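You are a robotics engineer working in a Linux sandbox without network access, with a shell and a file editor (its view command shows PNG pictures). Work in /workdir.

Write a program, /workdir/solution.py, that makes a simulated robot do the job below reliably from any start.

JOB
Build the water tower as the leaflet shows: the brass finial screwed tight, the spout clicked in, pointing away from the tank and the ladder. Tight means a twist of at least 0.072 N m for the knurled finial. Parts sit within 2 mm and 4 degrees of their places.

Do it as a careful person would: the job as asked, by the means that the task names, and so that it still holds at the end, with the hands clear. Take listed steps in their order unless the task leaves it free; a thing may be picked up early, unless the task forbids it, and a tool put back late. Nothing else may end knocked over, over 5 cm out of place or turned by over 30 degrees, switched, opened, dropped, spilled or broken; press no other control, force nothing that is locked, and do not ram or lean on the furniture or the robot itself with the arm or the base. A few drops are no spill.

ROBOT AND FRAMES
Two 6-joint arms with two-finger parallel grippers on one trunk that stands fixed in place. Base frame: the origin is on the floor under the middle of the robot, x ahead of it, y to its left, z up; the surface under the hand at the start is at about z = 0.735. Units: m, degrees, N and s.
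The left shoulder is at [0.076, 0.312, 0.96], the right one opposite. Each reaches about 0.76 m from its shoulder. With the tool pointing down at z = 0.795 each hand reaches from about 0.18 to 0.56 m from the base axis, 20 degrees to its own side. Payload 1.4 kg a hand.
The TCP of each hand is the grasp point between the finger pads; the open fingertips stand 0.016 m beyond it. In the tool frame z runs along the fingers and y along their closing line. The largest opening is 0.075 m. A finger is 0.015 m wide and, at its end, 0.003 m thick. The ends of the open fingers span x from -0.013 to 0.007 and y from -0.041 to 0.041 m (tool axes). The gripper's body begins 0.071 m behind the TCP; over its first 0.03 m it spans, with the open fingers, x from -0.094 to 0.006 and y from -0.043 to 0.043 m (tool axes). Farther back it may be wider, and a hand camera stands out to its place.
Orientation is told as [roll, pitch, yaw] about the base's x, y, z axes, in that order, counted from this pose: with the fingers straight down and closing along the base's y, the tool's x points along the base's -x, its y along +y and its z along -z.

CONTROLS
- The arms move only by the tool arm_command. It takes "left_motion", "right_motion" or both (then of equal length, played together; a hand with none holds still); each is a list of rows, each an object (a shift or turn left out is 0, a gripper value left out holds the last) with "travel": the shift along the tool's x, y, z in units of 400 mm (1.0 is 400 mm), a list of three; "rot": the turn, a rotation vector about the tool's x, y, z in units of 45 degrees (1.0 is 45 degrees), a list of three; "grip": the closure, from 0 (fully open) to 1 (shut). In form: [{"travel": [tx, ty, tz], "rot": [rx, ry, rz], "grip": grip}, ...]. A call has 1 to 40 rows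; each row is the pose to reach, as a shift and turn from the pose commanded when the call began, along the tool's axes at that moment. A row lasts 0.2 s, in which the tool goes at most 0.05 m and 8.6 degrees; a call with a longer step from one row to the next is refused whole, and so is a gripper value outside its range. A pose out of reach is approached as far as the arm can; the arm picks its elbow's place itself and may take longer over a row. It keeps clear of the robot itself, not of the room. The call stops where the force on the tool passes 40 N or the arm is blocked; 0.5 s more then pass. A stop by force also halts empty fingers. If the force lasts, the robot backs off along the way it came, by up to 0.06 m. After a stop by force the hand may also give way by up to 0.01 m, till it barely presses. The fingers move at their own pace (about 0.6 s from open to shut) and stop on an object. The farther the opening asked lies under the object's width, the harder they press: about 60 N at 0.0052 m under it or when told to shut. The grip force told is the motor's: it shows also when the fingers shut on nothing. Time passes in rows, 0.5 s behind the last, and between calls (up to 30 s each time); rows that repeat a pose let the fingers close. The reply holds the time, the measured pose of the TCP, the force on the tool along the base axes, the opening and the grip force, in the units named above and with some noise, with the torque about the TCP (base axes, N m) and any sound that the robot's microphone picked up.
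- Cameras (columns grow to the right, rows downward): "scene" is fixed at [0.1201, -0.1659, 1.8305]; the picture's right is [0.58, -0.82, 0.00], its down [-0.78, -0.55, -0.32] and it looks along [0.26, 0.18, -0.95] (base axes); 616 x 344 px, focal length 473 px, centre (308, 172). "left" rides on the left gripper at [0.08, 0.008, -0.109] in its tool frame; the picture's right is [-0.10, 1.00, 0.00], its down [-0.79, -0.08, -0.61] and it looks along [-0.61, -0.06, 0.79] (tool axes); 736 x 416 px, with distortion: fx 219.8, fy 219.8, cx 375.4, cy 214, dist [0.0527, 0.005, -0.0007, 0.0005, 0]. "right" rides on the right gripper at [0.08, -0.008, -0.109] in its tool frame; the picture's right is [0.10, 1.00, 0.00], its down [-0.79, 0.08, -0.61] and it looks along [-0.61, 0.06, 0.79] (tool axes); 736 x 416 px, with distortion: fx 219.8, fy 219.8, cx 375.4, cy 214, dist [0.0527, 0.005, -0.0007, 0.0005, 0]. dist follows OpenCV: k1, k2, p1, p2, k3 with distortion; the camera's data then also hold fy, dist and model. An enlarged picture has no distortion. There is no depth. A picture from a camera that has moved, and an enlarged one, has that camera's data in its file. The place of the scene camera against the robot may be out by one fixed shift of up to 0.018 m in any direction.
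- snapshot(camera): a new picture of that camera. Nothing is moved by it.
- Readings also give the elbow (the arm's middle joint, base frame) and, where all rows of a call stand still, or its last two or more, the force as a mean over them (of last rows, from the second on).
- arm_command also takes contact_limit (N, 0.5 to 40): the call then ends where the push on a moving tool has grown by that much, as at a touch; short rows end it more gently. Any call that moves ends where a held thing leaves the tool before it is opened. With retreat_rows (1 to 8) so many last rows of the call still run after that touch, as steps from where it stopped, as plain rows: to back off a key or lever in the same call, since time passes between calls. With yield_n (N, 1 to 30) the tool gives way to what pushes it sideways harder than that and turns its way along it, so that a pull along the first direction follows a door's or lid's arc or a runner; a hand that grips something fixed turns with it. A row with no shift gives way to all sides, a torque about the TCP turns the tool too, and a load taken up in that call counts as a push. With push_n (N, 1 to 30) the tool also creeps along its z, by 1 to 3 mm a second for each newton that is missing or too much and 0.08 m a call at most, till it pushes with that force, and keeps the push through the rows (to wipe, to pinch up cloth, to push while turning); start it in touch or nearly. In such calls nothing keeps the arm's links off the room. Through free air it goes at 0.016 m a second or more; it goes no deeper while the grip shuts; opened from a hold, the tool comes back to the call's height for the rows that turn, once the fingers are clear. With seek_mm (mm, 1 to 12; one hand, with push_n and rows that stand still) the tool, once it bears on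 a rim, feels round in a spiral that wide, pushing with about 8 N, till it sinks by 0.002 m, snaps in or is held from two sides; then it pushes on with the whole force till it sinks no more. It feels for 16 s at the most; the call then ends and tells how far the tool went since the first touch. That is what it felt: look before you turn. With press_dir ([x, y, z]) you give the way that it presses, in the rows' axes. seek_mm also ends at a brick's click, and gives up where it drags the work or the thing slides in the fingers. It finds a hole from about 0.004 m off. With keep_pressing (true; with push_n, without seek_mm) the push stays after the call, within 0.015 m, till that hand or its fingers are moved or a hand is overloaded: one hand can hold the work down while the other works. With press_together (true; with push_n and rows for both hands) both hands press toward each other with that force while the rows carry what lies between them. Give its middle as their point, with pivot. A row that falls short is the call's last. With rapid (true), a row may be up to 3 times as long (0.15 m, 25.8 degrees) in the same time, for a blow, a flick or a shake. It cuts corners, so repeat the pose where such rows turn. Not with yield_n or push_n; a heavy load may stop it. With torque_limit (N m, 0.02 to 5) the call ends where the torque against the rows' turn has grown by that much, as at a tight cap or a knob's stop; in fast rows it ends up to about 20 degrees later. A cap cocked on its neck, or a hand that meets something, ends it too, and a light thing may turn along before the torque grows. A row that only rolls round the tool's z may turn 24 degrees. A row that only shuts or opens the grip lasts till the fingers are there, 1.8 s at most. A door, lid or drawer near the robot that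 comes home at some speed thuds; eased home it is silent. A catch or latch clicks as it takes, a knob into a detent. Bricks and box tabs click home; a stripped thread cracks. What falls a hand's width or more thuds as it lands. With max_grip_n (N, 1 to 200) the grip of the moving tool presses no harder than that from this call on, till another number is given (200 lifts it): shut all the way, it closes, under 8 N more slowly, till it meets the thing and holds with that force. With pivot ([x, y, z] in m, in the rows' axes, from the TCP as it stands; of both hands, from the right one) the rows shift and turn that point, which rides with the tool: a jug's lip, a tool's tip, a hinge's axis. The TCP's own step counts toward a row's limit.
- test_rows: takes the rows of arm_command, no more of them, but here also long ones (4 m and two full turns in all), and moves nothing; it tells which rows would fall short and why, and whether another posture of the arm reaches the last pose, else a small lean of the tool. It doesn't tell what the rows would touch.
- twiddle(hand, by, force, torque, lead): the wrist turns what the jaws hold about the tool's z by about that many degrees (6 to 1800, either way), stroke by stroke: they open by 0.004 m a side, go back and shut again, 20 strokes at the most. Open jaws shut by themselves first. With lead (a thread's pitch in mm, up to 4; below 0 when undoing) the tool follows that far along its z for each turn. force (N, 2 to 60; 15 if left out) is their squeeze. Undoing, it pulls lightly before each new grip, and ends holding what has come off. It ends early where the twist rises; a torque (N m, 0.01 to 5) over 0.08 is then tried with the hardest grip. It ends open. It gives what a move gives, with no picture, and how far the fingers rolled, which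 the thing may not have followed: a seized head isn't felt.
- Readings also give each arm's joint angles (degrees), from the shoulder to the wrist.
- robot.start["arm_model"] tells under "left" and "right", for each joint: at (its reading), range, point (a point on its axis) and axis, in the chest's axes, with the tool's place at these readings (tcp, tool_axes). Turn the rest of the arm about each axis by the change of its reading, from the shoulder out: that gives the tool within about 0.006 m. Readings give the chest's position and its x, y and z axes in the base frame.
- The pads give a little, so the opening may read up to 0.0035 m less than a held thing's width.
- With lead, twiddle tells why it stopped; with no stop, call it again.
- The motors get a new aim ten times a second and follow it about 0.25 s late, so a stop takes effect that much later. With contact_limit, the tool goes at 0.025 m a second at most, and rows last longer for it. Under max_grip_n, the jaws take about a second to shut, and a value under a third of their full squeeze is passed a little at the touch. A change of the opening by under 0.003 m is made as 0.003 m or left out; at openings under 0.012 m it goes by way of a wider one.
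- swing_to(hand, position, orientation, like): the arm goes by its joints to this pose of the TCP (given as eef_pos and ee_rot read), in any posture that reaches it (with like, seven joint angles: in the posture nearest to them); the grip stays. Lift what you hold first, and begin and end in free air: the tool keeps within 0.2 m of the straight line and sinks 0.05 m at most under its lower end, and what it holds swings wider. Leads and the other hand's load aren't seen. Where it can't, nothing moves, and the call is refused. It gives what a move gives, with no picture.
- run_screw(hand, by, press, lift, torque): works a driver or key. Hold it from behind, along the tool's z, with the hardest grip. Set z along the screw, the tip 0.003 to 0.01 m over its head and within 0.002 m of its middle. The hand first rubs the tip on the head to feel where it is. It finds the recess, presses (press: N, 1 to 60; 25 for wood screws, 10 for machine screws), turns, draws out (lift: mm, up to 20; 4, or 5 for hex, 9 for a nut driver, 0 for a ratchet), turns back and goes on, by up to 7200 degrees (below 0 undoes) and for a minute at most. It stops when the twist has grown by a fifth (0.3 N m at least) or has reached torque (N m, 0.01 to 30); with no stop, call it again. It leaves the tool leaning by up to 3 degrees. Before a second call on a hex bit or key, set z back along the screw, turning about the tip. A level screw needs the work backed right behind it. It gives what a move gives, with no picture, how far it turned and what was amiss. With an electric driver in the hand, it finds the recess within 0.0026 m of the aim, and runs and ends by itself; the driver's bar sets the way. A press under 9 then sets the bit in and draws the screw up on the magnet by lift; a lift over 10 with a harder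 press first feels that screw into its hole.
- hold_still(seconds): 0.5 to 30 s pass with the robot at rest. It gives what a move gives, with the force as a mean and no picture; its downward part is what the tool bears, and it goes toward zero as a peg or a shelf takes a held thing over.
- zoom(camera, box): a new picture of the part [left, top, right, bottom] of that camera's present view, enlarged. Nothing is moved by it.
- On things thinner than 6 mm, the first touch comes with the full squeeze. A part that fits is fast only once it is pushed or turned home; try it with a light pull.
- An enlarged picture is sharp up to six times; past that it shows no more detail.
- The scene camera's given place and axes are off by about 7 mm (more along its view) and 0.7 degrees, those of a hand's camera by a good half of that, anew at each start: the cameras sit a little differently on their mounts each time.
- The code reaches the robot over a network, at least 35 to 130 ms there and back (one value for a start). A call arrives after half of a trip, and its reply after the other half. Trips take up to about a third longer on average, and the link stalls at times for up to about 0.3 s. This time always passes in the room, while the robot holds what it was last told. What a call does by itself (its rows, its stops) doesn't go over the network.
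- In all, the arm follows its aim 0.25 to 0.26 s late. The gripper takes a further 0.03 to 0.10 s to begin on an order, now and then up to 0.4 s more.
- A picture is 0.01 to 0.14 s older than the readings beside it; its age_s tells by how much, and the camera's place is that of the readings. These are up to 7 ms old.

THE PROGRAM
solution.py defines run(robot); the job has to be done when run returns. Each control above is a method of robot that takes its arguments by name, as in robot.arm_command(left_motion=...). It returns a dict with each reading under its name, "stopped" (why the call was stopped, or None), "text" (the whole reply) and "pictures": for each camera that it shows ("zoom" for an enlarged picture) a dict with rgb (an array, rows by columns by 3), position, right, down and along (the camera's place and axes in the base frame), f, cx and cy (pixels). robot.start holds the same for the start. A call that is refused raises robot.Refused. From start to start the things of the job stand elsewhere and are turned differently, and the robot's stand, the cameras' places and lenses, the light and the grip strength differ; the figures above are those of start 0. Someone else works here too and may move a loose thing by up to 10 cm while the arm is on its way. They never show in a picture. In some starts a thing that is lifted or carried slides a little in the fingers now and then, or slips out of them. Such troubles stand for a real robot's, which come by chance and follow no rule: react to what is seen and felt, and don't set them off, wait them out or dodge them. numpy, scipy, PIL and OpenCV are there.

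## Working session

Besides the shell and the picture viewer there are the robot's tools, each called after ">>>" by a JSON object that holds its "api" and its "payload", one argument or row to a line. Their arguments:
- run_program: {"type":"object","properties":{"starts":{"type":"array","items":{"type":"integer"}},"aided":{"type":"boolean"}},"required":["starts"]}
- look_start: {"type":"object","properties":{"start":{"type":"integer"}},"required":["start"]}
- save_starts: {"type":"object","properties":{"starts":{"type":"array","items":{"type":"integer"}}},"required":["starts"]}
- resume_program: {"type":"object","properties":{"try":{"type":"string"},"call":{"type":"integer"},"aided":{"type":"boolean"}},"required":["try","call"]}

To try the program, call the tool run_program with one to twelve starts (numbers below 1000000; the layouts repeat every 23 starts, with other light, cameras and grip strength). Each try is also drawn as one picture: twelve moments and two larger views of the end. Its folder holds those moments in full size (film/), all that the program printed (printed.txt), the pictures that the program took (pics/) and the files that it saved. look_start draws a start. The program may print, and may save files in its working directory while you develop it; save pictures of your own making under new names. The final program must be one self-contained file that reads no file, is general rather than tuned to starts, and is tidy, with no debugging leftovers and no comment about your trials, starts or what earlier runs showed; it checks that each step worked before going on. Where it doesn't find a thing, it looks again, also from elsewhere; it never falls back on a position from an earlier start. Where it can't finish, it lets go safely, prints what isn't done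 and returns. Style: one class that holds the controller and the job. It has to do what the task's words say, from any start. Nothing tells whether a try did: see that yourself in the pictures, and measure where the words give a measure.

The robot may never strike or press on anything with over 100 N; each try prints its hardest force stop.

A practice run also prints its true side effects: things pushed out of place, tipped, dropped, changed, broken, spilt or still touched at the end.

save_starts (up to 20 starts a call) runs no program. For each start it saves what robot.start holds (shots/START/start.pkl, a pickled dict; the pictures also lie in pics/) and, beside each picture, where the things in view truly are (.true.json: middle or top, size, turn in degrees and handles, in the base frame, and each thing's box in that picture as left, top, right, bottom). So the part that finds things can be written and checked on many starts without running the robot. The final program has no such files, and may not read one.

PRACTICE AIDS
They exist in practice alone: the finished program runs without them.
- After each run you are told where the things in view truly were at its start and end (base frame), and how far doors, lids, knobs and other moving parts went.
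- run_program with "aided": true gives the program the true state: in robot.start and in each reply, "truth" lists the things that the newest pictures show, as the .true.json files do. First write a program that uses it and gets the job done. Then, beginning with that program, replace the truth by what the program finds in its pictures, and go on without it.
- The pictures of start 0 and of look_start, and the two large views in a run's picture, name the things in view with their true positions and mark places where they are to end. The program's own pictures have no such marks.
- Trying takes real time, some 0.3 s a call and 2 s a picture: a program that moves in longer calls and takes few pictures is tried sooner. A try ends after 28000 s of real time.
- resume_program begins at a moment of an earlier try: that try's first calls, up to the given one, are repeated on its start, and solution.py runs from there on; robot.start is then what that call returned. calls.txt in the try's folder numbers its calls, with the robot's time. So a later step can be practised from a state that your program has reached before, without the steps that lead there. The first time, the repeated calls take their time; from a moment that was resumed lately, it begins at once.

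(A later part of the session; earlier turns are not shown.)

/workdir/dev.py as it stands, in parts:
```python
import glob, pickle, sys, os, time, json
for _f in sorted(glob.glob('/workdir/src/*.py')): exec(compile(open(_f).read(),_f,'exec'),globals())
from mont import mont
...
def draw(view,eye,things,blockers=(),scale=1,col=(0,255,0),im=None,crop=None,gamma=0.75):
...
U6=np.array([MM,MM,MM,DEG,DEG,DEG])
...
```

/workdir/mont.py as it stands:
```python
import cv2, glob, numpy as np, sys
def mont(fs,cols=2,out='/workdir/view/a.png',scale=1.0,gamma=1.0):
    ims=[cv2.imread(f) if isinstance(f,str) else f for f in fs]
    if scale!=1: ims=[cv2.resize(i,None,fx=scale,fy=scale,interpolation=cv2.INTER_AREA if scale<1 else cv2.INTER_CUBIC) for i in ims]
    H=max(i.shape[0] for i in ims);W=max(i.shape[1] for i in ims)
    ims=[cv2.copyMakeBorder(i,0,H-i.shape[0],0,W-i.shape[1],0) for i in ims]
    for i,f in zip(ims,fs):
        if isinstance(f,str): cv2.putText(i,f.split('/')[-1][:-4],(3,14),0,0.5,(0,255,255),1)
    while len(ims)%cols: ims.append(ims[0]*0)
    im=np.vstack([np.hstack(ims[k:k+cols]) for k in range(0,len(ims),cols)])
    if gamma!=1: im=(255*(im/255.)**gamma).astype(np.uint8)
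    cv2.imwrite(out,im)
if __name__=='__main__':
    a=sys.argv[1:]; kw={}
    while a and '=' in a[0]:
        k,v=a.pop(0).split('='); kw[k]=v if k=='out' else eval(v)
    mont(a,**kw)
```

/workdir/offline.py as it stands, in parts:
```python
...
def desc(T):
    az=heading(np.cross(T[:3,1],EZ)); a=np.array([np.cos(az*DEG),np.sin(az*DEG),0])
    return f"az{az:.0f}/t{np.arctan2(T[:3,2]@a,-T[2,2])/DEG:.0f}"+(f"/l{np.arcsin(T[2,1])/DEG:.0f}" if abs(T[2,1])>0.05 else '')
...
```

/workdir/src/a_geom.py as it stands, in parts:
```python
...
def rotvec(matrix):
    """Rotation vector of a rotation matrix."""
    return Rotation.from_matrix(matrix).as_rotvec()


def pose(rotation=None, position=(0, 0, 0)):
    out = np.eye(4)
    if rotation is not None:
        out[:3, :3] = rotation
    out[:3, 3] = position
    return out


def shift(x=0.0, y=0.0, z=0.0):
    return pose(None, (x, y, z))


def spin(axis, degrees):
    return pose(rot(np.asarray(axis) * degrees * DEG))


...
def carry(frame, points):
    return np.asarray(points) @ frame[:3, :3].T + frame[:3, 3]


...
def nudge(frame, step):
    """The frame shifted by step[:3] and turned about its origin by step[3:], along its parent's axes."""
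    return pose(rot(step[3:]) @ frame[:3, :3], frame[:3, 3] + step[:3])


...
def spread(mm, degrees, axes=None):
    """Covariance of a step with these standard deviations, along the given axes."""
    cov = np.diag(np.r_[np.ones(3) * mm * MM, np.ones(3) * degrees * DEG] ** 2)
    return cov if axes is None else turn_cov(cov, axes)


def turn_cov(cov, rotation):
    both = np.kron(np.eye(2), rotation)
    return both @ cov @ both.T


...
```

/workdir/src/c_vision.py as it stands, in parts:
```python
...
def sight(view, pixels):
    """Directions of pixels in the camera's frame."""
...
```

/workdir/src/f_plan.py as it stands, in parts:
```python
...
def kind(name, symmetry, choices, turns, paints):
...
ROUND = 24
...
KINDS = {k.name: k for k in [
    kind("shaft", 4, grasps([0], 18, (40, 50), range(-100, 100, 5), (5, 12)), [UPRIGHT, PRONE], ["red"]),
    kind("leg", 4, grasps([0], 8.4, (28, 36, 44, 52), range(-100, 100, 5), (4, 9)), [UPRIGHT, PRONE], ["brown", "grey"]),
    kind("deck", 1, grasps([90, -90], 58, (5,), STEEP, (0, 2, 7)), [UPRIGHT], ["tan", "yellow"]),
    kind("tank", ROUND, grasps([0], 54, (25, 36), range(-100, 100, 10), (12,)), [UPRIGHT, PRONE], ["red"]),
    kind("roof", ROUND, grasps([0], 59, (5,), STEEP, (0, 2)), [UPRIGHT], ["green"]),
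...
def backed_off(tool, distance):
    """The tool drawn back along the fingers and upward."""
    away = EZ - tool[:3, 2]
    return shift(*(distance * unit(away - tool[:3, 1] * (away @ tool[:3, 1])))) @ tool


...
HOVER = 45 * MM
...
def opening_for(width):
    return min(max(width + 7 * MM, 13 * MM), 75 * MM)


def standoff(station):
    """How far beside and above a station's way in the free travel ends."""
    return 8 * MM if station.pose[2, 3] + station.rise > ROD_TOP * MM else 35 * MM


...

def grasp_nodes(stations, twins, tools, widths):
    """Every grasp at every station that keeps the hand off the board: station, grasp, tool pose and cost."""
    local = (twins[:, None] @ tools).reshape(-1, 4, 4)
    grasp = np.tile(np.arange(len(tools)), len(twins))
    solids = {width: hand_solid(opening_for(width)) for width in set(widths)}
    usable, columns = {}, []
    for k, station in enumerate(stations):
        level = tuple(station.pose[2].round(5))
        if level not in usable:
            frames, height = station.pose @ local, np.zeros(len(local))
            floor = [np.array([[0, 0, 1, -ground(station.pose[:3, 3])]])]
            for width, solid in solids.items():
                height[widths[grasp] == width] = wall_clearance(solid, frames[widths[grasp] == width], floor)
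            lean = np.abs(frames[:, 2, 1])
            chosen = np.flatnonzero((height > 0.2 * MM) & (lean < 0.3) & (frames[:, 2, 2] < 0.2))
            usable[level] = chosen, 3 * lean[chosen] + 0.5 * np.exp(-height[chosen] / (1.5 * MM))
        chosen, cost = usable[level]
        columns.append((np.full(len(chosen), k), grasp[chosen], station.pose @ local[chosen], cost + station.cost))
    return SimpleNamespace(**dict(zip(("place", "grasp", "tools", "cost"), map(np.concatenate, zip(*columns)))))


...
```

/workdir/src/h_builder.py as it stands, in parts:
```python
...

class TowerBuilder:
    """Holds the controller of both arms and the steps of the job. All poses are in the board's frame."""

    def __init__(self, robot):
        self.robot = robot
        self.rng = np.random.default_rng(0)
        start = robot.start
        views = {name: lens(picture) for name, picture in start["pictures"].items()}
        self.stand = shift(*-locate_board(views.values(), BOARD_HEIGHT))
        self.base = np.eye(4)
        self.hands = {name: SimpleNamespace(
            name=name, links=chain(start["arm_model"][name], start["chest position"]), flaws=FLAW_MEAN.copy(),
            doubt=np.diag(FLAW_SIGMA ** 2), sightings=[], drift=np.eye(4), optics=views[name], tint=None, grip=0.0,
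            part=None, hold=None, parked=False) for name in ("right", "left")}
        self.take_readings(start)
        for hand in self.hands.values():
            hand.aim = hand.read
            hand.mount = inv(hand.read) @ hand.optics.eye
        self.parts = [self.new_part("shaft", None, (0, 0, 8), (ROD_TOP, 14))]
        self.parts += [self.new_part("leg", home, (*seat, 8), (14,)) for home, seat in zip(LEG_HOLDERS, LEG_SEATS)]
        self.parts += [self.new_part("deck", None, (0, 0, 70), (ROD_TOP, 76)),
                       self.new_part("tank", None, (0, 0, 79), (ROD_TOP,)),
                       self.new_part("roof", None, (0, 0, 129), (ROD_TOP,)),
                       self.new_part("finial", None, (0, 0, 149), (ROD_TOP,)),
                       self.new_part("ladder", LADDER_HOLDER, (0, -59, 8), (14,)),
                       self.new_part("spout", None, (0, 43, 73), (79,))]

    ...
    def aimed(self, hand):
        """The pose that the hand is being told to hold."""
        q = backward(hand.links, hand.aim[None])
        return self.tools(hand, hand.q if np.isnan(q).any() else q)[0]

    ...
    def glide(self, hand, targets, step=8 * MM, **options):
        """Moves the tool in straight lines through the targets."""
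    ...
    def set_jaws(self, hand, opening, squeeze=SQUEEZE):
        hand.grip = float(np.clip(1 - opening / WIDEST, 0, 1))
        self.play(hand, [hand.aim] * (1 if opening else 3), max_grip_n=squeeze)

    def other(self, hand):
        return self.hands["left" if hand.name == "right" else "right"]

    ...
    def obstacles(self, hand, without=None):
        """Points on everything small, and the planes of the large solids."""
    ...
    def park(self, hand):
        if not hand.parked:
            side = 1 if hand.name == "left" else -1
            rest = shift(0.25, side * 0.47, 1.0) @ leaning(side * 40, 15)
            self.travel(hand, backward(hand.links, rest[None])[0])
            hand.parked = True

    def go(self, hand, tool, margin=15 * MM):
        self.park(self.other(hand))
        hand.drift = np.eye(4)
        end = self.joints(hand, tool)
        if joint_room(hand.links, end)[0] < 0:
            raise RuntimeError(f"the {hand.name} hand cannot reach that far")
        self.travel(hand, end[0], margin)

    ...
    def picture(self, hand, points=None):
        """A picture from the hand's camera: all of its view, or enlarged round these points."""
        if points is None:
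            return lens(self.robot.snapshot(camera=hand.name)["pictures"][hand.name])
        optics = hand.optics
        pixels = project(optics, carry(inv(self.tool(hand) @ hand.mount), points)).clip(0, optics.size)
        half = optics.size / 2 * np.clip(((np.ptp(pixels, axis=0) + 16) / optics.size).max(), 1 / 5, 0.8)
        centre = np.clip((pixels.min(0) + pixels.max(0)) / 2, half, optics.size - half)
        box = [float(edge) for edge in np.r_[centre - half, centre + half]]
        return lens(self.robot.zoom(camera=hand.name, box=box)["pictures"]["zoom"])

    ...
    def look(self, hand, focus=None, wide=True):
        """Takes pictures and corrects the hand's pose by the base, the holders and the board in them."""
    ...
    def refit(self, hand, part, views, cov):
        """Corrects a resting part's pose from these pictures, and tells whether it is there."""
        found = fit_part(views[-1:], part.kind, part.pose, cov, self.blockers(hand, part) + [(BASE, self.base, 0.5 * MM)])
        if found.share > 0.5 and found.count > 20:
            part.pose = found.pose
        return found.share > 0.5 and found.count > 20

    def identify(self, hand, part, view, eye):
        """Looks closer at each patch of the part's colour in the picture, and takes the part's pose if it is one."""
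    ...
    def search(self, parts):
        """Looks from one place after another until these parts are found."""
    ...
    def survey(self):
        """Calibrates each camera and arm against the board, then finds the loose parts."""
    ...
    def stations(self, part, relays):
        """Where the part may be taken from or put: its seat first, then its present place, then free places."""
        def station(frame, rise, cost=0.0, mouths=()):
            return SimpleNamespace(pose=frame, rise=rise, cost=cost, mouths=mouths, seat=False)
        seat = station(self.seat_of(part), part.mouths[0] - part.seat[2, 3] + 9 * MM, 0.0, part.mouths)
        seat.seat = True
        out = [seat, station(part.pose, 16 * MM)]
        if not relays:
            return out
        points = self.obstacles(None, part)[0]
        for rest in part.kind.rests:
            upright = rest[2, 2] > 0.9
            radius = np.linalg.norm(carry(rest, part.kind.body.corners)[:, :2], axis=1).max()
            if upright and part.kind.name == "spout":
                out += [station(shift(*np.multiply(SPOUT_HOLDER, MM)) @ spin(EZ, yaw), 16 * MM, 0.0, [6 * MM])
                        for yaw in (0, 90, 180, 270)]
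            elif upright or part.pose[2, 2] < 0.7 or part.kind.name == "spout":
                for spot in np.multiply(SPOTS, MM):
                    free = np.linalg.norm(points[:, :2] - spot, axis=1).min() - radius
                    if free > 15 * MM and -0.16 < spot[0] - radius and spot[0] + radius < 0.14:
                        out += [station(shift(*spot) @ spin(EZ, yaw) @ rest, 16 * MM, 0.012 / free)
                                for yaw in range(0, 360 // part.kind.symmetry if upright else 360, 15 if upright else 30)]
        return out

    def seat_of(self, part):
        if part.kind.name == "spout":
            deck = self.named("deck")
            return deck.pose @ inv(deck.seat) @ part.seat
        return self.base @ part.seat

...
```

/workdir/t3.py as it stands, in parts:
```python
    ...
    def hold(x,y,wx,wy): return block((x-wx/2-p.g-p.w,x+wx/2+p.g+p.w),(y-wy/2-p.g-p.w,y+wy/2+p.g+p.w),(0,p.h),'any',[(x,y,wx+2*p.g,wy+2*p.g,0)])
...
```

```bash
cd /workdir; python3 - <<'E'
s=open('src/h_builder.py').read()
a=s.index("        points = self.obstacles(None, part)[0]\n"); b=s.index("    def seat_of")
s=s[:a]+'''        points = self.obstacles(None, part)[0]
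        for rest in part.kind.rests:
            upright = rest[2, 2] > 0.9
            if upright and part.kind.name == "spout":
                out += [station(shift(*np.multiply(SPOUT_HOLDER, MM)) @ spin(EZ, yaw), 16 * MM, 0.0, [6 * MM])
                        for yaw in (0, 90, 180, 270)]
            elif upright or part.pose[2, 2] < 0.7 or part.kind.name == "spout":
                yaws = range(0, 360 // part.kind.symmetry, 15) if upright else range(0, 360, 30)
                out += [station(frame, 16 * MM, 0.012 / free) for frame, free in free_places(points, part.kind, rest, yaws)]
        return out

'''+s[b:]
a=s.index("SPOTS = "); b=s.index("\n\nclass Tower")
s=s[:a]+s[b:]
s+='''
    # ------------------------------------------------------------ taking and putting

    def around(self, part, frame, *more):
        """Points that a close picture of the part at this pose should take in."""
        corners = carry(frame, part.kind.box.corners)
        return np.vstack([corners + 8 * MM * sign * axis for sign in (-1, 1) for axis in np.eye(3)] + list(more))

    def find_again(self, hand, part):
        """Finds a part that is not where it was expected, first from where the hand is."""
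        part.last_seen, part.pose = part.pose[:3, 3], None
        (view, eye), = self.look(hand)
        self.identify(hand, part, view, eye)
        self.search([part])
        if part.pose is None:
            raise RuntimeError(f"the {part.kind.name} is not to be seen")

    def pick(self, hand, part, tool, width):
        """Takes the part; gives up, to plan anew, if it proves to be elsewhere."""
        grasp, planned = inv(part.pose) @ tool, part.pose
        self.park(self.other(hand))
        self.set_jaws(hand, opening_for(width))
        self.go(hand, backed_off(tool, HOVER))
        views = self.look(hand, self.around(part, part.pose))
        if not self.refit(hand, part, views, spread((2.5, 2.5, 0.6), (0.7, 0.7, 4))):
            return self.find_again(hand, part)
        part.pose = least_spun(part.kind, part.pose, planned)
        moved_by = gap(planned, part.pose)
        if np.linalg.norm(moved_by[:3]) > 4 * MM or np.linalg.norm(moved_by[3:]) > 5 * DEG:
            return
        tool = part.pose @ grasp
        self.glide(hand, [backed_off(tool, 15 * MM)])
        self.glide(hand, [tool], 4 * MM)
        views = self.look(hand, self.around(part, part.pose), wide=False)
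        if not self.refit(hand, part, views, spread((1, 1, 0.5), (0.5, 0.5, 1.5))):
            self.glide(hand, [backed_off(tool, HOVER)])
            return self.find_again(hand, part)
        self.trim(hand, least_spun(part.kind, part.pose, planned) @ grasp, 0.9 * MM)
        tool = self.tool(hand)
        self.set_jaws(hand, 0.0)
        if not width - 4.5 * MM < hand.width < width + 2 * MM:
            self.set_jaws(hand, opening_for(width))
            self.glide(hand, [backed_off(tool, HOVER)])
            return self.find_again(hand, part)
        hand.part, hand.hold, hand.span = part, inv(tool) @ part.pose, width
        hand.hold[1, 3] -= carry(hand.hold, carry(grasp, [0, 0, 0]))[1]
        self.glide(hand, [shift(z=16 * MM) @ tool], 4 * MM)
        self.check_hold(hand, self.look(hand, self.around(part, self.tool(hand) @ hand.hold), wide=False))
        self.glide(hand, [backed_off(shift(z=16 * MM) @ tool, 35 * MM)])

    def trim(self, hand, tool, within):
        """Corrects the aim until the tool itself, which trails it, is at this pose."""
        for _ in range(3):
            error = gap(self.tool(hand), tool)
            if np.linalg.norm(error[:3]) < within and np.linalg.norm(error[3:]) < 0.7 * DEG:
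                break
            self.glide(hand, [nudge(self.aimed(hand), 0.85 * error)], 3 * MM)

    def check_hold(self, hand, views):
        """Measures how the part sits in the fingers."""
        part, tool = hand.part, self.tool(hand)
        blockers = self.blockers(hand, part) + [(BASE, self.base, 0.0)]
        for cov in (spread((0.7, 0.4, 0.7), (0.7, 1.5, 0.7)), spread((5, 0.7, 5), (2, 12, 2))):
            found = fit(views[-1:], [(part.kind.body, tool @ hand.hold)], tool[:3, 3], turn_cov(cov, tool[:3, :3]),
                        blockers, limit=320)
            if found.share > 0.6:
                hand.hold = inv(tool) @ found.motion @ tool @ hand.hold
                return
        raise RuntimeError(f"the {part.kind.name} is not seen in the fingers")

    def held_pose(self, hand):
        return self.tool(hand) @ hand.hold

    def steer(self, hand, target, within, wide=False):
        """Brings the held part to the target pose by sight."""
        part = hand.part
        for _ in range(3):
            self.check_hold(hand, self.look(hand, self.around(part, self.held_pose(hand), target[:3, 3] - 15 * MM * EZ), wide))
            target, wide = least_spun(part.kind, target, self.held_pose(hand)), False
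            error = gap(self.held_pose(hand), target)
            self.trim(hand, target @ inv(hand.hold), within)
            if np.linalg.norm(error[:3]) < 2 * MM and np.linalg.norm(error[3:]) < 1.5 * DEG:
                break
        return target

    def enter(self, hand, seat, mouth):
        """Lowers the held part's foot through the mouth of its seat, feeling round if it meets the rim."""
        for _ in range(3):
            rim = shift(z=mouth - seat[2, 3]) @ seat
            rim = shift(z=-2.5 * MM) @ self.steer(hand, shift(z=2.5 * MM) @ rim, 0.5 * MM)
            pressed = shift(z=-4 * MM) @ rim @ inv(hand.hold)
            for radius in (0, 1.2, 2, 2.8):
                turns = np.linspace(0, 2 * np.pi, 9 if radius else 0)
                circle = [shift(radius * MM * np.cos(t), radius * MM * np.sin(t)) @ pressed for t in turns]
                self.glide(hand, circle + [pressed], 1.5 * MM)
                if self.held_pose(hand)[2, 3] < mouth - 2.2 * MM:
                    return
            self.glide(hand, [shift(z=7 * MM) @ pressed], 3 * MM)
        raise RuntimeError(f"the {hand.part.kind.name} does not go in")

    def put(self, hand, part, station, tool):
        """Carries the held part to the station, sets it down and lets go."""
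        target = tool @ hand.hold
        raised = shift(z=station.rise) @ tool
        self.go(hand, backed_off(raised, standoff(station)))
        self.check_hold(hand, self.look(hand, self.around(part, self.held_pose(hand), target[:3, 3] + station.rise * EZ)))
        target = least_spun(part.kind, target, self.held_pose(hand))
        self.glide(hand, [shift(z=station.rise) @ target @ inv(hand.hold)])
        for mouth in station.mouths:
            self.glide(hand, [shift(z=mouth + 4 * MM - target[2, 3]) @ target @ inv(hand.hold)], 5 * MM)
            self.enter(hand, target, mouth)
        if not len(station.mouths):
            self.glide(hand, [shift(z=3 * MM) @ target @ inv(hand.hold)], 5 * MM)
            target = shift(z=-2 * MM) @ self.steer(hand, shift(z=2 * MM) @ target, 1 * MM)
        self.glide(hand, [shift(z=2 * MM) @ target @ inv(hand.hold)], 5 * MM)
        self.glide(hand, [shift(z=-1.5 * MM) @ target @ inv(hand.hold)], 1.5 * MM)
        self.release(hand, target)
        views = self.look(hand, self.around(part, part.pose))
        if not self.refit(hand, part, views, spread((1.5, 1.5, 2), (2, 2, 3))):
            return self.find_again(hand, part)
        error = gap(least_spun(part.kind, part.pose, target), target)
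        part.fitted = station.seat and np.linalg.norm(error[:3]) < 1.5 * MM and np.linalg.norm(error[3:]) < 3 * DEG

    def release(self, hand, frame):
        hand.part.pose, tool = frame, self.tool(hand)
        self.set_jaws(hand, opening_for(hand.span))
        hand.part = None
        self.glide(hand, [backed_off(tool, 15 * MM)], 5 * MM)
        self.glide(hand, [backed_off(tool, HOVER)])

    def install(self, part):
        """Takes the part to its seat, by way of other places where one grasp will not do."""
        for _ in range(12):
            if part.fitted:
                return
            hand, station, tool, width = self.plan(part)
            if hand.part:
                self.put(hand, part, station, tool)
            else:
                self.pick(hand, part, tool, width)
        raise RuntimeError(f"the {part.kind.name} could not be fitted")
'''
open('src/h_builder.py','w').write(s)
s=open('src/f_plan.py').read()
s=s.replace('''def grasp_nodes(''','''def least_spun(part_kind, frame, like):
    """Among the poses that look the same as 'frame', the one nearest to 'like'."""
    turn = frame[:3, :3].T @ like[:3, :3]
    spun = np.arctan2(turn[1, 0] - turn[0, 1], turn[0, 0] + turn[1, 1]) / DEG
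    period = 360 / part_kind.symmetry
    return frame @ spin(EZ, spun if part_kind.symmetry == ROUND else period * round(spun / period))


def free_places(points, part_kind, rest, yaws):
    """For each yaw and each patch of the board, the resting pose that is farthest from these points, and how far."""
    step, corner = 3 * MM, np.array([-0.165, -0.378])
    free = np.ones((106, 253), np.uint8)
    free[[0, -1]] = free[:, [0, -1]] = 0
    cells = np.clip(np.rint((points[:, :2] - corner) / step).astype(int), 0, np.subtract(free.shape, 1))
    free[cells[:, 0], cells[:, 1]] = 0
    distance = cv2.distanceTransform(free, cv2.DIST_L2, 5) * step
    for yaw in yaws:
        frame = spin(EZ, yaw) @ rest
        cells = np.rint(carry(frame, part_kind.skin)[:, :2] / step).astype(np.int32)
        half = np.abs(cells).max()
        footprint = np.zeros((2 * half + 1,) * 2, np.uint8)
        cv2.fillConvexPoly(footprint, cv2.convexHull(cells[:, ::-1] + half), 1)
        room = cv2.erode(distance, footprint)
        for i, j in itertools.product(range(0, 104, 26), range(0, 252, 28)):
            patch = room[i:i + 26, j:j + 28]
            if patch.max() > 9 * MM:
                cell = np.add(np.unravel_index(patch.argmax(), patch.shape), (i, j))
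                yield shift(*(corner + step * cell)) @ frame, patch.max()


def grasp_nodes(''')
open('src/f_plan.py','w').write(s)
E
cat > debug.py <<'E'
from dev import *
import dev, traceback
from offline import desc, true_pose
LOG=[]
class Tap:
    "records the robot's calls"
    def __init__(s,robot): s.r=robot; s.start=robot.start; s.Refused=robot.Refused; s.n=0; s.last=robot.start; s.pics=0
    def __getattr__(s,name):
        def call(**kw):
            r=getattr(s.r,name)(**kw); s.n+=1
            if name in('snapshot','zoom'): s.pics+=1
            else: s.last=r
            if r.get('truth'): s.truth=r['truth']
            for l in r['text'].split('\n'):
                if any(w in l.lower() for w in('sound','click','thud','crack','hear')): print('   SOUND',s.n,l[:200])
            return r
        return call
_fit=dev.fit
CUR=SimpleNamespace(b=None,k=0,f=None)
def say(*a):
    CUR.f.write(f'[{CUR.b.robot.n}] '+' '.join(str(x) for x in a)+'\n'); CUR.f.flush()
def tapfit(views,things,centre,cov,blockers=(),**kw):
    f=_fit(views,things,centre,cov,blockers,**kw)
    if CUR.b is not None:
        who=[fr.name for fr in traceback.extract_stack()[:-1] if fr.name!='fit_part' and not fr.name.startswith('<')][-1]
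        say('  fit',who,f'{f.share:.2f}/{f.count}',(f.step/U6).round(1),'sd',(np.sqrt(np.diag(f.cov))/U6).round(1))
        if who!='look' or f.share<0.5:
            v,e=views[-1]
            im=draw(v,e,[(b,f.motion@p) for b,p in things],blockers)
            cv2.putText(im,f'{CUR.b.robot.n} {who} {f.share:.2f}',(3,14),0,0.5,(0,255,255),1)
            CUR.k+=1; cv2.imwrite(f'fits/{CUR.b.robot.n:04d}_{CUR.k:03d}_{who}.jpg',im,[1,88])
    return f
dev.fit=tapfit
def ps(T): return f"({T[0,3]*1000:.1f},{T[1,3]*1000:.1f},{T[2,3]*1000:.1f};r{(rotvec(T[:3,:3])/DEG).round(1)})"
class Dbg(TowerBuilder):
    def __init__(s,robot):
        os.makedirs('fits',exist_ok=True); os.makedirs('states',exist_ok=True); CUR.f=open('log.txt','w')
        if 'arm_model' in robot.start and robot.start['clock']==0 or not os.path.exists('/workdir/resume.pkl'):
            super().__init__(Tap(robot))
        else:
            s.__dict__.update(pickle.load(open('/workdir/resume.pkl','rb'))); s.robot=Tap(robot); s.robot.n=s.calls
            for p in s.parts: p.kind=KINDS[p.kind]
        CUR.b=s
    def save(s,tag):
        d={k:v for k,v in s.__dict__.items() if k!='robot'}; d['calls']=s.robot.n
        for p in s.parts: p.kind=p.kind.name
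        pickle.dump(d,open(f'states/{s.robot.n:04d}_{tag}.pkl','wb'))
        for p in s.parts: p.kind=KINDS[p.kind]
    def play(s,hand,aims,**kw):
        who=[fr.name for fr in traceback.extract_stack()[:-1] if fr.name not in('glide','play') and not fr.name.startswith('<')][-1]
        try: return super().play(hand,aims,**kw)
        finally:
            say(who,hand.name[0],f'n{len(aims)} lag',(gap(hand.aim,hand.read)/U6).round(1),'F',hand.force,f'w{hand.width*1000:.1f}',('part '+ps(s.held_pose(hand))) if hand.part else 'tcp '+str((s.tool(hand)[:3,3]/MM).round(1)))
    def plan(s,part,relays=False):
        if not relays: s.save('plan_'+part.kind.name)
        t=time.time(); r=super().plan(part,relays)
        if not relays: say('PLAN',part.kind.name,r[0].name,'put' if r[0].part else 'take',desc(r[2]),ps(r[1].pose),f'w{r[3]*1000:.0f} {time.time()-t:.1f}s')
        return r
    def report(s,tag):
        print(tag,'calls',s.robot.n,'pics',s.robot.pics,'clock',s.robot.last['clock'],'O',(-s.stand[:3,3]).round(3))
        for p in s.parts: print('  ',p.kind.name,p.fitted,None if p.pose is None else ps(p.pose))
E
cat > solution.py <<'E'
import sys; sys.path.insert(0,'/workdir')
from debug import *
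def run(robot):
    b=Dbg(robot)
    try:
        b.survey(); b.report('survey')
        for p in b.parts[:2]: b.install(p)
    except Exception: traceback.print_exc(file=sys.stdout)
    b.report('end')
E
timeout 550 python3 offline.py "[3]" deck
```

```text
3 [ 0.515 -0.02 ] deck r:az38/t0>az120/t0@-78,-156 r:az-60/t40>az90/t40 h17 (3s)
```

>>> {"api": "run_program", "payload": {
  "starts": [0]
}}

```text
start 0: the program ran to its end; ended at 243 s after 151 calls; force stops 0; side effects: tower shaft is still touched; picture: runs/007_start0/film.png
truly, at the start (base frame, m): boarded pipe shaft middle [0.502, 0.147, 0.775], turned -24.0 degrees; timber leg middle [0.44, 0.17, 0.778], turned -90.0 degrees; timber leg middle [0.44, 0.125, 0.778], turned -90.0 degrees; timber leg middle [0.44, 0.08, 0.778], turned -90.0 degrees; timber leg middle [0.44, 0.035, 0.778], turned -90.0 degrees; plank deck middle [0.339, -0.325, 0.751], turned 97.0 degrees; stave tank middle [0.422, -0.277, 0.769], turned -109.0 degrees; conical roof middle [0.476, -0.421, 0.754], turned 127.0 degrees; ladder middle [0.36, 0.18, 0.79], turned -90.0 degrees; knurled finial middle [0.255, -0.334, 0.751], turned 12.0 degrees; filler spout middle [0.247, 0.075, 0.75], turned -61.0 degrees; tower base middle [0.415, -0.12, 0.822], turned -90.0 degrees; blue project board middle [0.51, -0.12, 0.742], turned -90.0 degrees; blue plug middle [0.52, 0.574, 0.741], turned 180.0 degrees; blue lead middle [0.54, 0.421, 0.737]; water tower leaflet middle [0.667, -0.12, 0.877], turned -90.0 degrees
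truly, at the end (base frame, m): boarded pipe shaft middle [0.412, -0.121, 0.794], turned 1.0 degrees; timber leg middle [0.44, 0.17, 0.778], turned -90.0 degrees; timber leg middle [0.44, 0.125, 0.778], turned -90.0 degrees; timber leg middle [0.44, 0.08, 0.778], turned -90.0 degrees; timber leg middle [0.44, 0.035, 0.778], turned -90.0 degrees; plank deck middle [0.339, -0.325, 0.751], turned 97.0 degrees; stave tank middle [0.422, -0.277, 0.769], turned -109.0 degrees; conical roof middle [0.476, -0.421, 0.754], turned 127.0 degrees; ladder middle [0.36, 0.18, 0.79], turned -90.0 degrees; knurled finial middle [0.255, -0.334, 0.751], turned 12.0 degrees; tower base middle [0.409, -0.121, 0.825], turned -90.0 degrees; blue project board middle [0.51, -0.12, 0.742], turned -90.0 degrees; water tower leaflet middle [0.667, -0.12, 0.877], turned -90.0 degrees; green club t-shirt middle [0.383, -0.78, 0.765], its own corners (two of the hem, then the upper outer ends) [[0.306, -0.759, 0.737], [0.372, -0.809, 0.74], [0.371, -0.866, 0.736], [0.328, -0.691, 0.736]], the middle of its top edge [0.482, -0.805, 0.744], 18% lying open
survey calls 79 pics 49 clock 130.7 O [ 0.417 -0.132  0.744]
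   shaft False (88.9,268.9,-0.3;r[-0.1 -0.9 65.9])
   leg False (25.0,155.0,0.0;r[0. 0. 0.])
   leg False (25.0,200.0,0.0;r[0. 0. 0.])
   leg False (25.0,245.0,0.0;r[0. 0. 0.])
   leg False (25.0,290.0,0.0;r[0. 0. 0.])
   deck False (-75.9,-205.8,2.5;r[   1.6   -0.9 -173.4])
   tank False (7.8,-157.5,-0.1;r[-0.6  0.7  4.4])
   roof False (61.2,-302.0,2.9;r[-0.6  0.  -0.2])
   finial False (-163.0,-203.3,7.6;r[ 78.1 -64.2  77. ])
   ladder False (-55.0,300.0,0.0;r[0. 0. 0.])
   spout False (-140.9,193.6,6.8;r[ 23.5 -88.1  23. ])
Traceback (most recent call last):
  File "solution.py", line 7, in run
    for p in b.parts[:2]: b.install(p)
                          ~~~~~~~~~^^^
  File "/workdir/src/h_builder.py", line 526, in install
    self.put(hand, part, station, tool)
    ~~~~~~~~^^^^^^^^^^^^^^^^^^^^^^^^^^^
  File "/workdir/src/h_builder.py", line 499, in put
    self.enter(hand, target, mouth)
    ~~~~~~~~~~^^^^^^^^^^^^^^^^^^^^^
  File "/workdir/src/h_builder.py", line 487, in enter
    raise RuntimeError(f"the {hand.part.kind.name} does not go in")
RuntimeError: the shaft does not go in
end calls 151 pics 63 clock 243.0 O [ 0.417 -0.132  0.744]
   shaft False (88.3,266.5,0.0;r[-0.4 -0.1 65.9])
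   leg False (25.0,155.0,0.0;r[0. 0. 0.])
   leg False (25.0,200.0,0.0;r[0. 0. 0.])
   leg False (25.0,245.0,0.0;r[0. 0. 0.])
   leg False (25.0,290.0,0.0;r[0. 0. 0.])
   deck False (-75.9,-205.8,2.5;r[   1.6   -0.9 -173.4])
   tank False (7.8,-157.5,-0.1;r[-0.6  0.7  4.4])
   roof False (61.2,-302.0,2.9;r[-0.6  0.  -0.2])
   finial False (-163.0,-203.3,7.6;r[ 78.1 -64.2  77. ])
   ladder False (-55.0,300.0,0.0;r[0. 0. 0.])
   spout False (-140.9,193.6,6.8;r[ 23.5 -88.1  23. ])
```

```bash
cd /workdir; cut -c1-200 runs/007_start0/log.txt | sed -e 's/  */ /g' | awk 'NR<=30 || /PLAN/{p=1} {if(NR<=30||q)print} /PLAN/{if(!q)print; q=1}' | head -150
```

```text
[1] set_jaws r n1 lag [-0.1 0.1 0. 0. 0. 0. ] F [ 0.6 0.1 -0.2] w75.0 tcp [-100.2 30. 216.3]
[2] set_jaws l n1 lag [0. 0.1 0. 0. 0. 0. ] F [-1.2 0.2 0.6] w75.0 tcp [-167.3 604.2 215.5]
[3] travel l n12 lag [ 0. -0.7 -0.8 -0.2 0.2 -0.4] F [1.7 2.1 0.6] w75.0 tcp [-168.1 600.4 253.2]
[4] travel r n8 lag [-1.3 -0.2 0.3 -0. 0.4 -0.5] F [2.4 1.4 1.6] w75.0 tcp [-136.2 -88.5 221.8]
[6] fit fit_mount 0.86/364 [ 2.2 -1.4 -6.8 0.4 0.4 0.3] sd [0.2 0.5 0.2 0.1 0.1 0.2]
[8] fit look 0.83/883 [-3.1 14.4 -4.2 -0.7 -0.1 -2.7] sd [0.6 0.5 0.8 0.1 0.1 0.1]
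[9] travel r n12 lag [ 0.6 0.2 0.1 -0.2 -0. -0.3] F [-2.3 0. -2.5] w75.0 tcp [ -55. -138.7 227.6]
[11] fit look 0.83/871 [ 0.5 2.8 1. -0.4 0.7 0. ] sd [0.7 0.5 0.8 0.1 0.1 0.1]
[12] travel r n22 lag [-0.2 0.9 0.4 0.2 -0.2 0.4] F [0.1 0.9 1. ] w75.0 tcp [-78.9 -44. 237.7]
[14] fit look 0.85/884 [ 0.2 1.4 1.1 -0.2 0.4 0.3] sd [0.8 0.4 0.6 0.1 0.1 0.1]
[15] travel r n12 lag [-0.7 0. -0.4 0. 0.2 -0.1] F [1.4 1.4 0.3] w75.0 tcp [-141.1 -18.1 215.9]
[17] fit look 0.83/880 [1.1 0.2 1. 0. 0.2 0.3] sd [0.4 0.5 0.6 0.1 0.1 0.1]
[18] travel r n16 lag [-0.1 -1.4 0.2 -0.3 -0.1 -0.2] F [-0.6 2. -2.3] w75.0 tcp [-167.3 -348.8 259.3]
[19] travel l n22 lag [0.9 0.8 0.6 0. 0. 0.4] F [-2.3 3. -1. ] w75.0 tcp [-104.7 142.7 222.4]
[21] fit fit_mount 0.89/368 [ 2. -0.5 -1.8 0.2 0.1 -0.2] sd [0.2 0.6 0.2 0.1 0.1 0.2]
[23] fit look 0.80/888 [-9.6 4.3 -5.9 -3.5 -2.6 -0.9] sd [0.7 0.5 0.8 0.1 0.1 0.1]
[24] travel l n12 lag [ 2.2 -0.1 1.4 0.1 -0.4 0.6] F [-5.1 3. -1.8] w75.0 tcp [ 0.4 150.9 224.2]
[26] fit look 0.85/864 [-0. 1.1 -0.7 0.2 -0. 0.1] sd [0.7 0.5 0.8 0.1 0.1 0.1]
[27] travel l n21 lag [-0.5 0.7 -2.5 0.1 0.4 -0.7] F [ 0.3 -0.3 -1.5] w75.0 tcp [-100.6 96.6 230.3]
[29] fit look 0.81/877 [-1.9 -1.2 -0.7 0. -0.4 -0.1] sd [0.6 0.5 0.5 0.1 0.1 0.1]
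[30] travel l n12 lag [ 0.1 0.6 -1.2 0.2 0.2 0.1] F [ 0.7 -3.6 -0.2] w75.0 tcp [-179. 116.2 214. ]
[32] fit look 0.85/890 [-0.4 -0.7 2.9 0. -0.1 -0. ] sd [0.4 0.6 0.7 0.1 0.1 0.1]
[33] travel l n23 lag [ 0.5 1.3 -0.4 0.2 -0.1 0.2] F [ 2. -0.5 -1.1] w75.0 tcp [-159.2 576.3 253.4]
[34] travel r n11 lag [ 0.9 0.7 1.9 0.2 -0.1 0.5] F [-0.8 -0.3 1.1] w75.0 tcp [ -54.4 -230.7 160.4]
[35] fit look 0.80/422 [-1.9 -0.2 -1.5 0. 0. -0. ] sd [0.6 0.7 0.4 0.1 0.1 0.1]
[36] fit identify 0.83/282 [ 0.1 -0.2 -0.2 -0.6 0.7 4.4] sd [0.1 0.1 0.2 0.1 0.1 1.3]
[36] fit identify 0.30/274 [-0.2 2.2 -0.8 1.7 -3.2 -3.2] sd [0.1 0.1 0.2 1.1 0.6 0.2]
[36] fit identify 0.29/286 [-0.2 2.1 -0.8 1.9 -3. -2.9] sd [0.1 0.1 0.2 1.2 0.6 0.2]
[36] fit identify 0.24/272 [ 0.4 0.5 -1.1 1.8 -3.3 -0.5] sd [0.1 0.1 0.2 1.1 0.3 0.2]
[36] fit identify 0.29/285 [ 0.2 0.4 -1. 1.6 -3.3 6.7] sd [0.1 0.1 0.2 1. 0.4 0.1]
[79] PLAN shaft left take az-24/t55 (88.9,268.9,-0.3;r[-0.1 -0.9 65.9]) w18 1.0s
[80] travel r n17 lag [ 0.4 -0.9 0. -0.4 0.2 0.7] F [ 2.7 -0.8 1.6] w75.0 tcp [-165.7 -350.6 260.6]
[81] set_jaws l n1 lag [ 0.9 -0.1 0.3 -0.1 -0.1 -0.2] F [-0.9 -0.5 0.5] w27.2 tcp [-159.7 576.3 256.5]
[82] travel l n20 lag [-0.2 0.1 0.2 0.2 0.2 -0.2] F [-1.5 1.4 2.1] w24.3 tcp [ 64.4 278.8 79.3]
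[84] fit look 0.85/501 [ 1.2 1.5 2.4 0.3 -0.2 -0.3] sd [0.2 0.1 0.2 0. 0. 0. ]
[84] fit refit 0.93/123 [-0.2 -2.2 0.1 -0.5 0.3 -0.7] sd [0.2 0.2 0.1 0.1 0.2 1.1]
[85] pick l n4 lag [-0.7 0.3 -1.1 -0. -0.1 0.3] F [-2.3 1.5 2.4] w24.3 tcp [ 76.8 271.7 51.4]
[86] pick l n4 lag [-1.5 0.9 -0.6 0. -0. 0.3] F [-2.5 1. 2.7] w24.3 tcp [ 82.4 269.4 38.7]
[87] fit look 0.97/68 [-0.3 -0.5 -0.4 -0. -0.1 -0. ] sd [0.4 0.4 0.2 0.1 0. 0.1]
[87] fit refit 0.98/99 [-0.2 0.2 0.2 -0.2 0.1 0.7] sd [0.2 0.1 0. 0.2 0.5 0.4]
[88] trim l n1 lag [-0.5 0.2 0.5 0.2 -0.4 -0.2] F [-1.4 1.4 -0.2] w24.3 tcp [ 84.6 268.1 40.4]
[89] trim l n1 lag [ 0.4 -0.2 0.6 0.2 -0.4 -0.3] F [-1.4 2.2 1.7] w24.3 tcp [ 84.7 268.1 39.8]
[90] trim l n1 lag [ 1.2 -0.2 0.9 -0.1 -0.4 -0.2] F [-0.4 0.4 0. ] w24.3 tcp [ 84.7 268.5 39.9]
[91] set_jaws l n3 lag [ 0.8 0.4 0.5 -0.2 -0.3 0. ] F [ 2.7 -0.4 0. ] w17.3 tcp [ 84.3 269.1 39.5]
[92] pick l n5 lag [ 0.3 0.4 -0.3 -0.1 0.2 0.3] F [-0.3 0. -2.7] w17.3 part (88.6,267.2,15.7;r[-0.4 0. 66.2])
[93] fit look 1.00/17 [ 0.1 0. 0.4 -0. -0.1 -0. ] sd [0.8 0.7 0.6 0.1 0.1 0.1]
[93] fit check_hold 0.97/63 [ 0.3 0.1 0.4 -0.4 -0.2 -0.1] sd [0.3 0.2 0.1 0.5 1.2 0.7]
[94] pick l n5 lag [ 1.5 -0.1 -1.2 -0.2 0.1 0.5] F [ 2.5 -1.6 -2. ] w17.3 part (75.5,273.3,46.3;r[-0.9 0.1 66.4])
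[94] PLAN shaft left put az0/t55 (0.0,0.0,8.0;r[0. 0. 0.]) w18 0.0s
[95] travel l n18 lag [ 1.3 -0.1 -0. 0. 0.2 -0.2] F [-2.4 5.5 -1.4] w17.3 part (-2.5,-0.1,171.8;r[ 0.2 0.1 89.8])
[97] fit look 0.91/159 [ 1.3 -0.4 -0.2 -0.1 0.1 0. ] sd [0.6 0.2 0.3 0. 0.1 0.1]
[97] fit check_hold 0.88/104 [ 0.2 -0.2 0.1 0.1 1.9 -0.5] sd [0.2 0.1 0.1 0.2 1. 0.6]
[98] put l n2 lag [-0.4 0.5 0.7 -0. 0.3 0.2] F [ 1.1 -3.8 1.7] w17.3 part (-0.6,0.6,165.5;r[ 0.2 0.2 90.2])
[99] put l n2 lag [-0.3 0.3 1.7 0. 0.3 0.1] F [-0.8 0.1 1.8] w17.3 part (-0.5,0.4,161.5;r[ 0.3 0.2 90.2])
[100] fit look 0.51/35 [ 0.3 -0.2 -0.2 0. -0. -0. ] sd [0.7 0.3 0.3 0.1 0.1 0.1]
[100] fit check_hold 0.88/104 [ 0.2 -0. 0. 0. 1.1 -0.3] sd [0.2 0.1 0.1 0.2 1. 0.6]
[101] trim l n2 lag [ 0.3 0.1 -0.2 0. 0.3 -0. ] F [ 1.3 -5.6 3. ] w17.3 part (0.5,-0.1,156.7;r[ 0.1 0.2 89.8])
[102] trim l n1 lag [ 0.4 0.1 -1.6 0.1 0.3 -0.2] F [ 1.5 -5. 0.6] w17.3 part (0.1,0.0,156.6;r[ 0.1 0. 89.8])
[103] trim l n1 lag [ 0. -0.1 -2.2 0.3 0.1 -0.2] F [ 0.8 0.8 -0.7] w17.3 part (-0.1,-0.0,157.4;r[-0. -0.3 89.9])
[104] fit look 0.63/19 [ 0.3 -0.1 -0. -0. -0. -0. ] sd [0.7 0.3 0.7 0.1 0.1 0.1]
[104] fit check_hold 0.87/103 [ 0.1 -0. 0. 0.1 0.7 -0.2] sd [0.2 0.1 0.1 0.2 0.9 0.6]
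[105] trim l n1 lag [ 0.3 -0.6 -1.3 0.4 0.3 -0.2] F [ 1.4 -0.6 0.8] w17.3 part (0.1,-0.4,159.1;r[ 0.3 0.1 89.9])
[106] trim l n1 lag [-0.3 -0.3 -2.3 0.2 0.4 -0.1] F [ 1.7 -7.2 0.7] w17.3 part (-0.6,0.2,157.3;r[-0. 0.2 90.1])
[107] trim l n1 lag [-0.9 0.6 -3.1 0.2 0.3 -0.3] F [ 2. -4.6 0.4] w17.3 part (-0.6,0.9,157.4;r[-0. 0. 89.9])
[108] enter l n6 lag [ 0.7 1.2 3.7 0.1 -0.4 0.2] F [-2.7 6.6 2.2] w17.3 part (1.1,1.2,155.5;r[-0.2 -0.4 90.2])
[109] enter l n10 lag [ 0.9 1.1 4. 0.3 -0.5 0.4] F [-0.8 -0.2 2.7] w17.3 part (1.3,1.3,155.8;r[-0.1 -0.7 90.3])
[110] enter l n20 lag [ 1. 0.9 3.5 0.3 -0.6 0.4] F [-0.1 -4.6 5. ] w17.3 part (1.5,1.0,155.3;r[-0.2 -0.7 90.3])
[111] enter l n20 lag [ 0.1 1.2 -2.6 0.5 0.3 0. ] F [ 2.2 -5.5 -0.2] w17.3 part (-0.1,1.7,149.2;r[ 0.6 -0.1 90. ])
[112] put l n27 lag [ 0.8 1.1 1.1 0.2 -0. 0.1] F [-1.9 2.9 2.2] w17.3 part (0.9,1.2,19.2;r[ 0.1 -0.2 90.1])
[113] fit look 0.99/361 [-0.7 1. 0.7 -0.1 -0.2 0.1] sd [0.2 0.3 0.2 0. 0.1 0.1]
[113] fit check_hold 0.84/103 [-0.2 -0. 0.2 0. 1.2 -0.1] sd [0.2 0.1 0.1 0.2 0.9 0.6]
[114] trim l n1 lag [ 0.7 -0.1 1.4 0.1 0.2 -0. ] F [ 1.4 -1.6 2.2] w17.3 part (-0.3,-1.1,17.1;r[ 0.4 0.4 89.9])
[115] trim l n1 lag [-0. -1.3 2.3 0.1 0.1 0.1] F [ 1.2 -0.9 2.1] w17.3 part (-0.6,-1.3,17.5;r[-0.1 -0. 90.1])
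[116] trim l n1 lag [ 1.2 -1. 2.7 -0.2 -0.2 0.3] F [ 1.7 -3.9 2. ] w17.3 part (1.4,-0.2,17.1;r[-0.4 -0. 90.2])
[117] enter l n3 lag [ 1.3 0.3 2.8 -0.2 -0.4 0.3] F [-1.1 2.5 2.1] w17.3 part (1.7,0.1,12.8;r[-0.4 -0.2 90.3])
[118] enter l n10 lag [ 1.4 -0.1 2.8 0.1 -0.4 0.2] F [-0.5 -1. 2.9] w17.3 part (1.8,-0.2,12.8;r[-0.3 -0.4 90.1])
[119] enter l n20 lag [ 1.5 -0.1 2.9 0. -0.5 0.4] F [-0.4 -1.3 2.6] w17.3 part (2.1,-0.2,12.9;r[-0.4 -0.5 90.3])
[120] enter l n20 lag [ 2.1 0.2 2.8 0.1 -0.6 0.5] F [-0.2 -4. 1.2] w17.3 part (2.7,0.1,12.9;r[-0.5 -0.6 90.4])
[121] enter l n3 lag [ 1.6 0.6 -1. 0. -0.4 0.3] F [-0.5 1.9 -1.5] w17.3 part (2.0,0.6,16.0;r[-0.4 -0.4 90.2])
[122] fit look 0.99/357 [ 0.2 -0.3 0.9 -0.1 -0.1 0.1] sd [0.3 0.3 0.1 0. 0. 0.1]
[122] fit check_hold 0.88/100 [ 0.5 -0.1 0.7 0.1 3.3 -0.3] sd [0.1 0.1 0. 0.2 0.7 0.6]
[123] trim l n1 lag [ 0.3 -0.6 -1.5 -0.3 0.5 0.1] F [ 2.6 -1.7 -0.3] w17.3 part (-2.0,-1.1,15.9;r[ 0.9 1.3 89.9])
[124] trim l n1 lag [-0.9 -1.5 -2. -0.2 1.1 -0.2] F [-0.1 -0.1 1.7] w17.3 part (-2.0,-0.8,15.9;r[ 0.7 0.6 89.7])
[125] trim l n1 lag [-1. -1. -1.8 -0. 0.6 -0.4] F [-0.2 -1.7 1.1] w17.3 part (0.1,0.4,16.6;r[-0.1 -0.4 89.8])
[126] fit look 0.35/359 [-2.9 0. 2. -0. 0.5 0.1] sd [0.3 0.3 0.1 0. 0. 0.1]
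[126] fit look 0.97/356 [-1.3 0.2 -4.3 0.1 -2.3 -0. ] sd [0.3 0.4 0.1 0. 0.1 0.2]
[126] fit check_hold 0.87/100 [-0. 0. 0.1 -0.1 0.7 0.1] sd [0.1 0.1 0. 0.2 0.6 0.6]
[127] trim l n1 lag [-0.9 -0.6 -1. -0.1 0.9 -0.2] F [-0.5 -2.9 1.6] w17.3 part (-0.1,0.5,17.3;r[ 0.5 0.6 90.2])
[128] trim l n1 lag [-1.1 -0.3 0.1 -0.1 0.7 -0.1] F [-1.6 -1.3 2.1] w17.3 part (0.1,0.4,17.7;r[-0.1 -0.1 90.1])
[129] trim l n1 lag [-1.2 0. 0.2 -0.1 0.6 -0.1] F [-1.7 4.3 4.3] w17.3 part (0.2,0.3,16.9;r[-0.1 -0.1 90. ])
[130] fit look 0.32/362 [-2.3 0.2 0.9 0.1 -0. -0. ] sd [0.3 0.3 0.1 0. 0. 0.1]
[130] fit look 0.94/359 [-1.1 0.2 -4.2 -0. -2.4 0.1] sd [0.3 0.4 0.1 0. 0.1 0.2]
[130] fit check_hold 0.89/99 [-0.1 0. 0.1 -0. 0.3 0. ] sd [0.1 0.1 0. 0.2 0.6 0.6]
[131] trim l n1 lag [-1.1 -0.2 0.7 0. 0.6 -0.2] F [-0.1 -1.2 4.3] w17.3 part (0.2,-0.0,16.8;r[ 0.5 0.2 89.9])
[132] trim l n1 lag [-0.4 -0.4 0.5 0.2 0.6 0.1] F [-3.1 5.1 4.1] w17.3 part (0.8,-0.1,16.4;r[ 0.2 -0.2 90.2])
[133] trim l n1 lag [-0.4 -1. 0.8 0.3 0.2 -0. ] F [-1.3 -0.2 2.4] w17.3 part (0.4,-0.6,16.8;r[-0.1 -0.4 89.9])
[134] enter l n4 lag [ 0.9 -0.5 5.2 -0.1 -0.7 0.2] F [0.1 0.5 4.6] w17.3 part (1.9,-0.8,15.2;r[-0.6 -0.5 90.1])
[135] enter l n10 lag [ 1.7 -0.4 4.2 -0.3 -0.6 0.4] F [ 0.7 -0.8 3. ] w17.3 part (2.6,-0.7,14.1;r[-0.7 -0.3 90.4])
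[136] enter l n20 lag [ 1.7 -1.4 3.5 -0.4 -0.5 0.1] F [ 0.5 -1.4 2.9] w17.3 part (2.4,-1.8,13.3;r[-0.7 -0.1 90.1])
[137] enter l n20 lag [ 2.1 -0.6 3. -0.6 -0.6 0.3] F [ 1.7 -2.7 1.3] w17.3 part (2.9,-1.2,12.8;r[-1. -0. 90.3])
[138] enter l n3 lag [ 1.7 -1.1 -0.6 -0.4 -0.4 0. ] F [ 1.8 -1.7 -2.9] w17.3 part (2.0,-1.4,16.2;r[-0.6 0. 90.1])
[139] fit look 0.95/365 [-0.4 -1.6 3.4 -0.2 1.3 -0. ] sd [0.4 0.3 0.1 0. 0. 0.1]
[139] fit check_hold 0.86/99 [-0.7 -0. 0.7 0. 3.2 -0.1] sd [0.2 0.1 0. 0.2 0.5 0.6]
[140] trim l n1 lag [ 1.4 -1.1 0. -0.7 0.4 0. ] F [ 0.4 1.2 -0.7] w17.3 part (-1.0,0.1,17.1;r[ 0.6 1. 90.1])
[141] trim l n1 lag [ 0.7 -1.3 0.7 -0.2 0.7 -0.4] F [ 0. -0.5 1.9] w17.3 part (-0.9,0.1,17.3;r[ 0.6 0.1 89.6])
[142] trim l n1 lag [ 0.7 -0.5 1.4 0.3 0.4 -0. ] F [-2. 3.1 3.6] w17.3 part (0.2,1.2,17.5;r[ 0.3 -0.6 90.2])
[143] fit look 0.97/373 [-0.6 0.9 -2.9 0.1 -1.3 0. ] sd [0.4 0.3 0.1 0. 0. 0.1]
[143] fit check_hold 0.83/102 [-1. 0.1 -0.6 -0.1 -1.1 0. ] sd [0.2 0.1 0. 0.2 0.6 0.6]
[144] trim l n1 lag [ 1.5 -0.2 1.8 0.2 0.1 0.2] F [ 0.3 -0.6 1.9] w17.3 part (1.2,0.4,17.0;r[-0.2 -0.3 90.3])
[145] trim l n1 lag [ 1.3 -0.5 2.1 0.3 -0.2 0.4] F [0.2 0.4 2.3] w17.3 part (0.3,-0.3,16.9;r[-0.2 -0.3 90.2])
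[146] trim l n1 lag [ 2.1 -0.5 2.4 -0. -0.4 0.6] F [ 1.1 -3.4 0.5] w17.3 part (1.1,-0.3,16.8;r[-0.5 -0.1 90.2])
[147] enter l n4 lag [ 1. 0.2 5.7 0.1 -0.4 0.3] F [-2.7 6. 6.2] w17.3 part (1.9,0.1,15.6;r[-0.3 -0.4 90.2])
[148] enter l n10 lag [ 0.9 -0.9 5.2 0.4 -0.3 0.2] F [-1. -1.1 8.7] w17.3 part (1.7,-0.8,15.1;r[ 0. -0.6 90.2])
[149] enter l n20 lag [ 1.4 -0.7 4.8 0.4 -0.2 0.1] F [-1.6 1.5 9.5] w17.3 part (2.0,-0.6,14.7;r[ 0.2 -0.5 90.1])
[150] enter l n20 lag [ 1.2 -1. 4.6 0.3 -0.1 0.1] F [-1.1 -1.2 11.1] w17.3 part (1.7,-0.9,14.4;r[ 0.1 -0.3 90. ])
[151] enter l n3 lag [ 1.8 -1.5 -0.4 -0. -0.2 -0. ] F [ 2.1 -4.2 -2.5] w17.3 part (2.0,-1.6,16.4;r[-0.2 -0.2 90. ])
```

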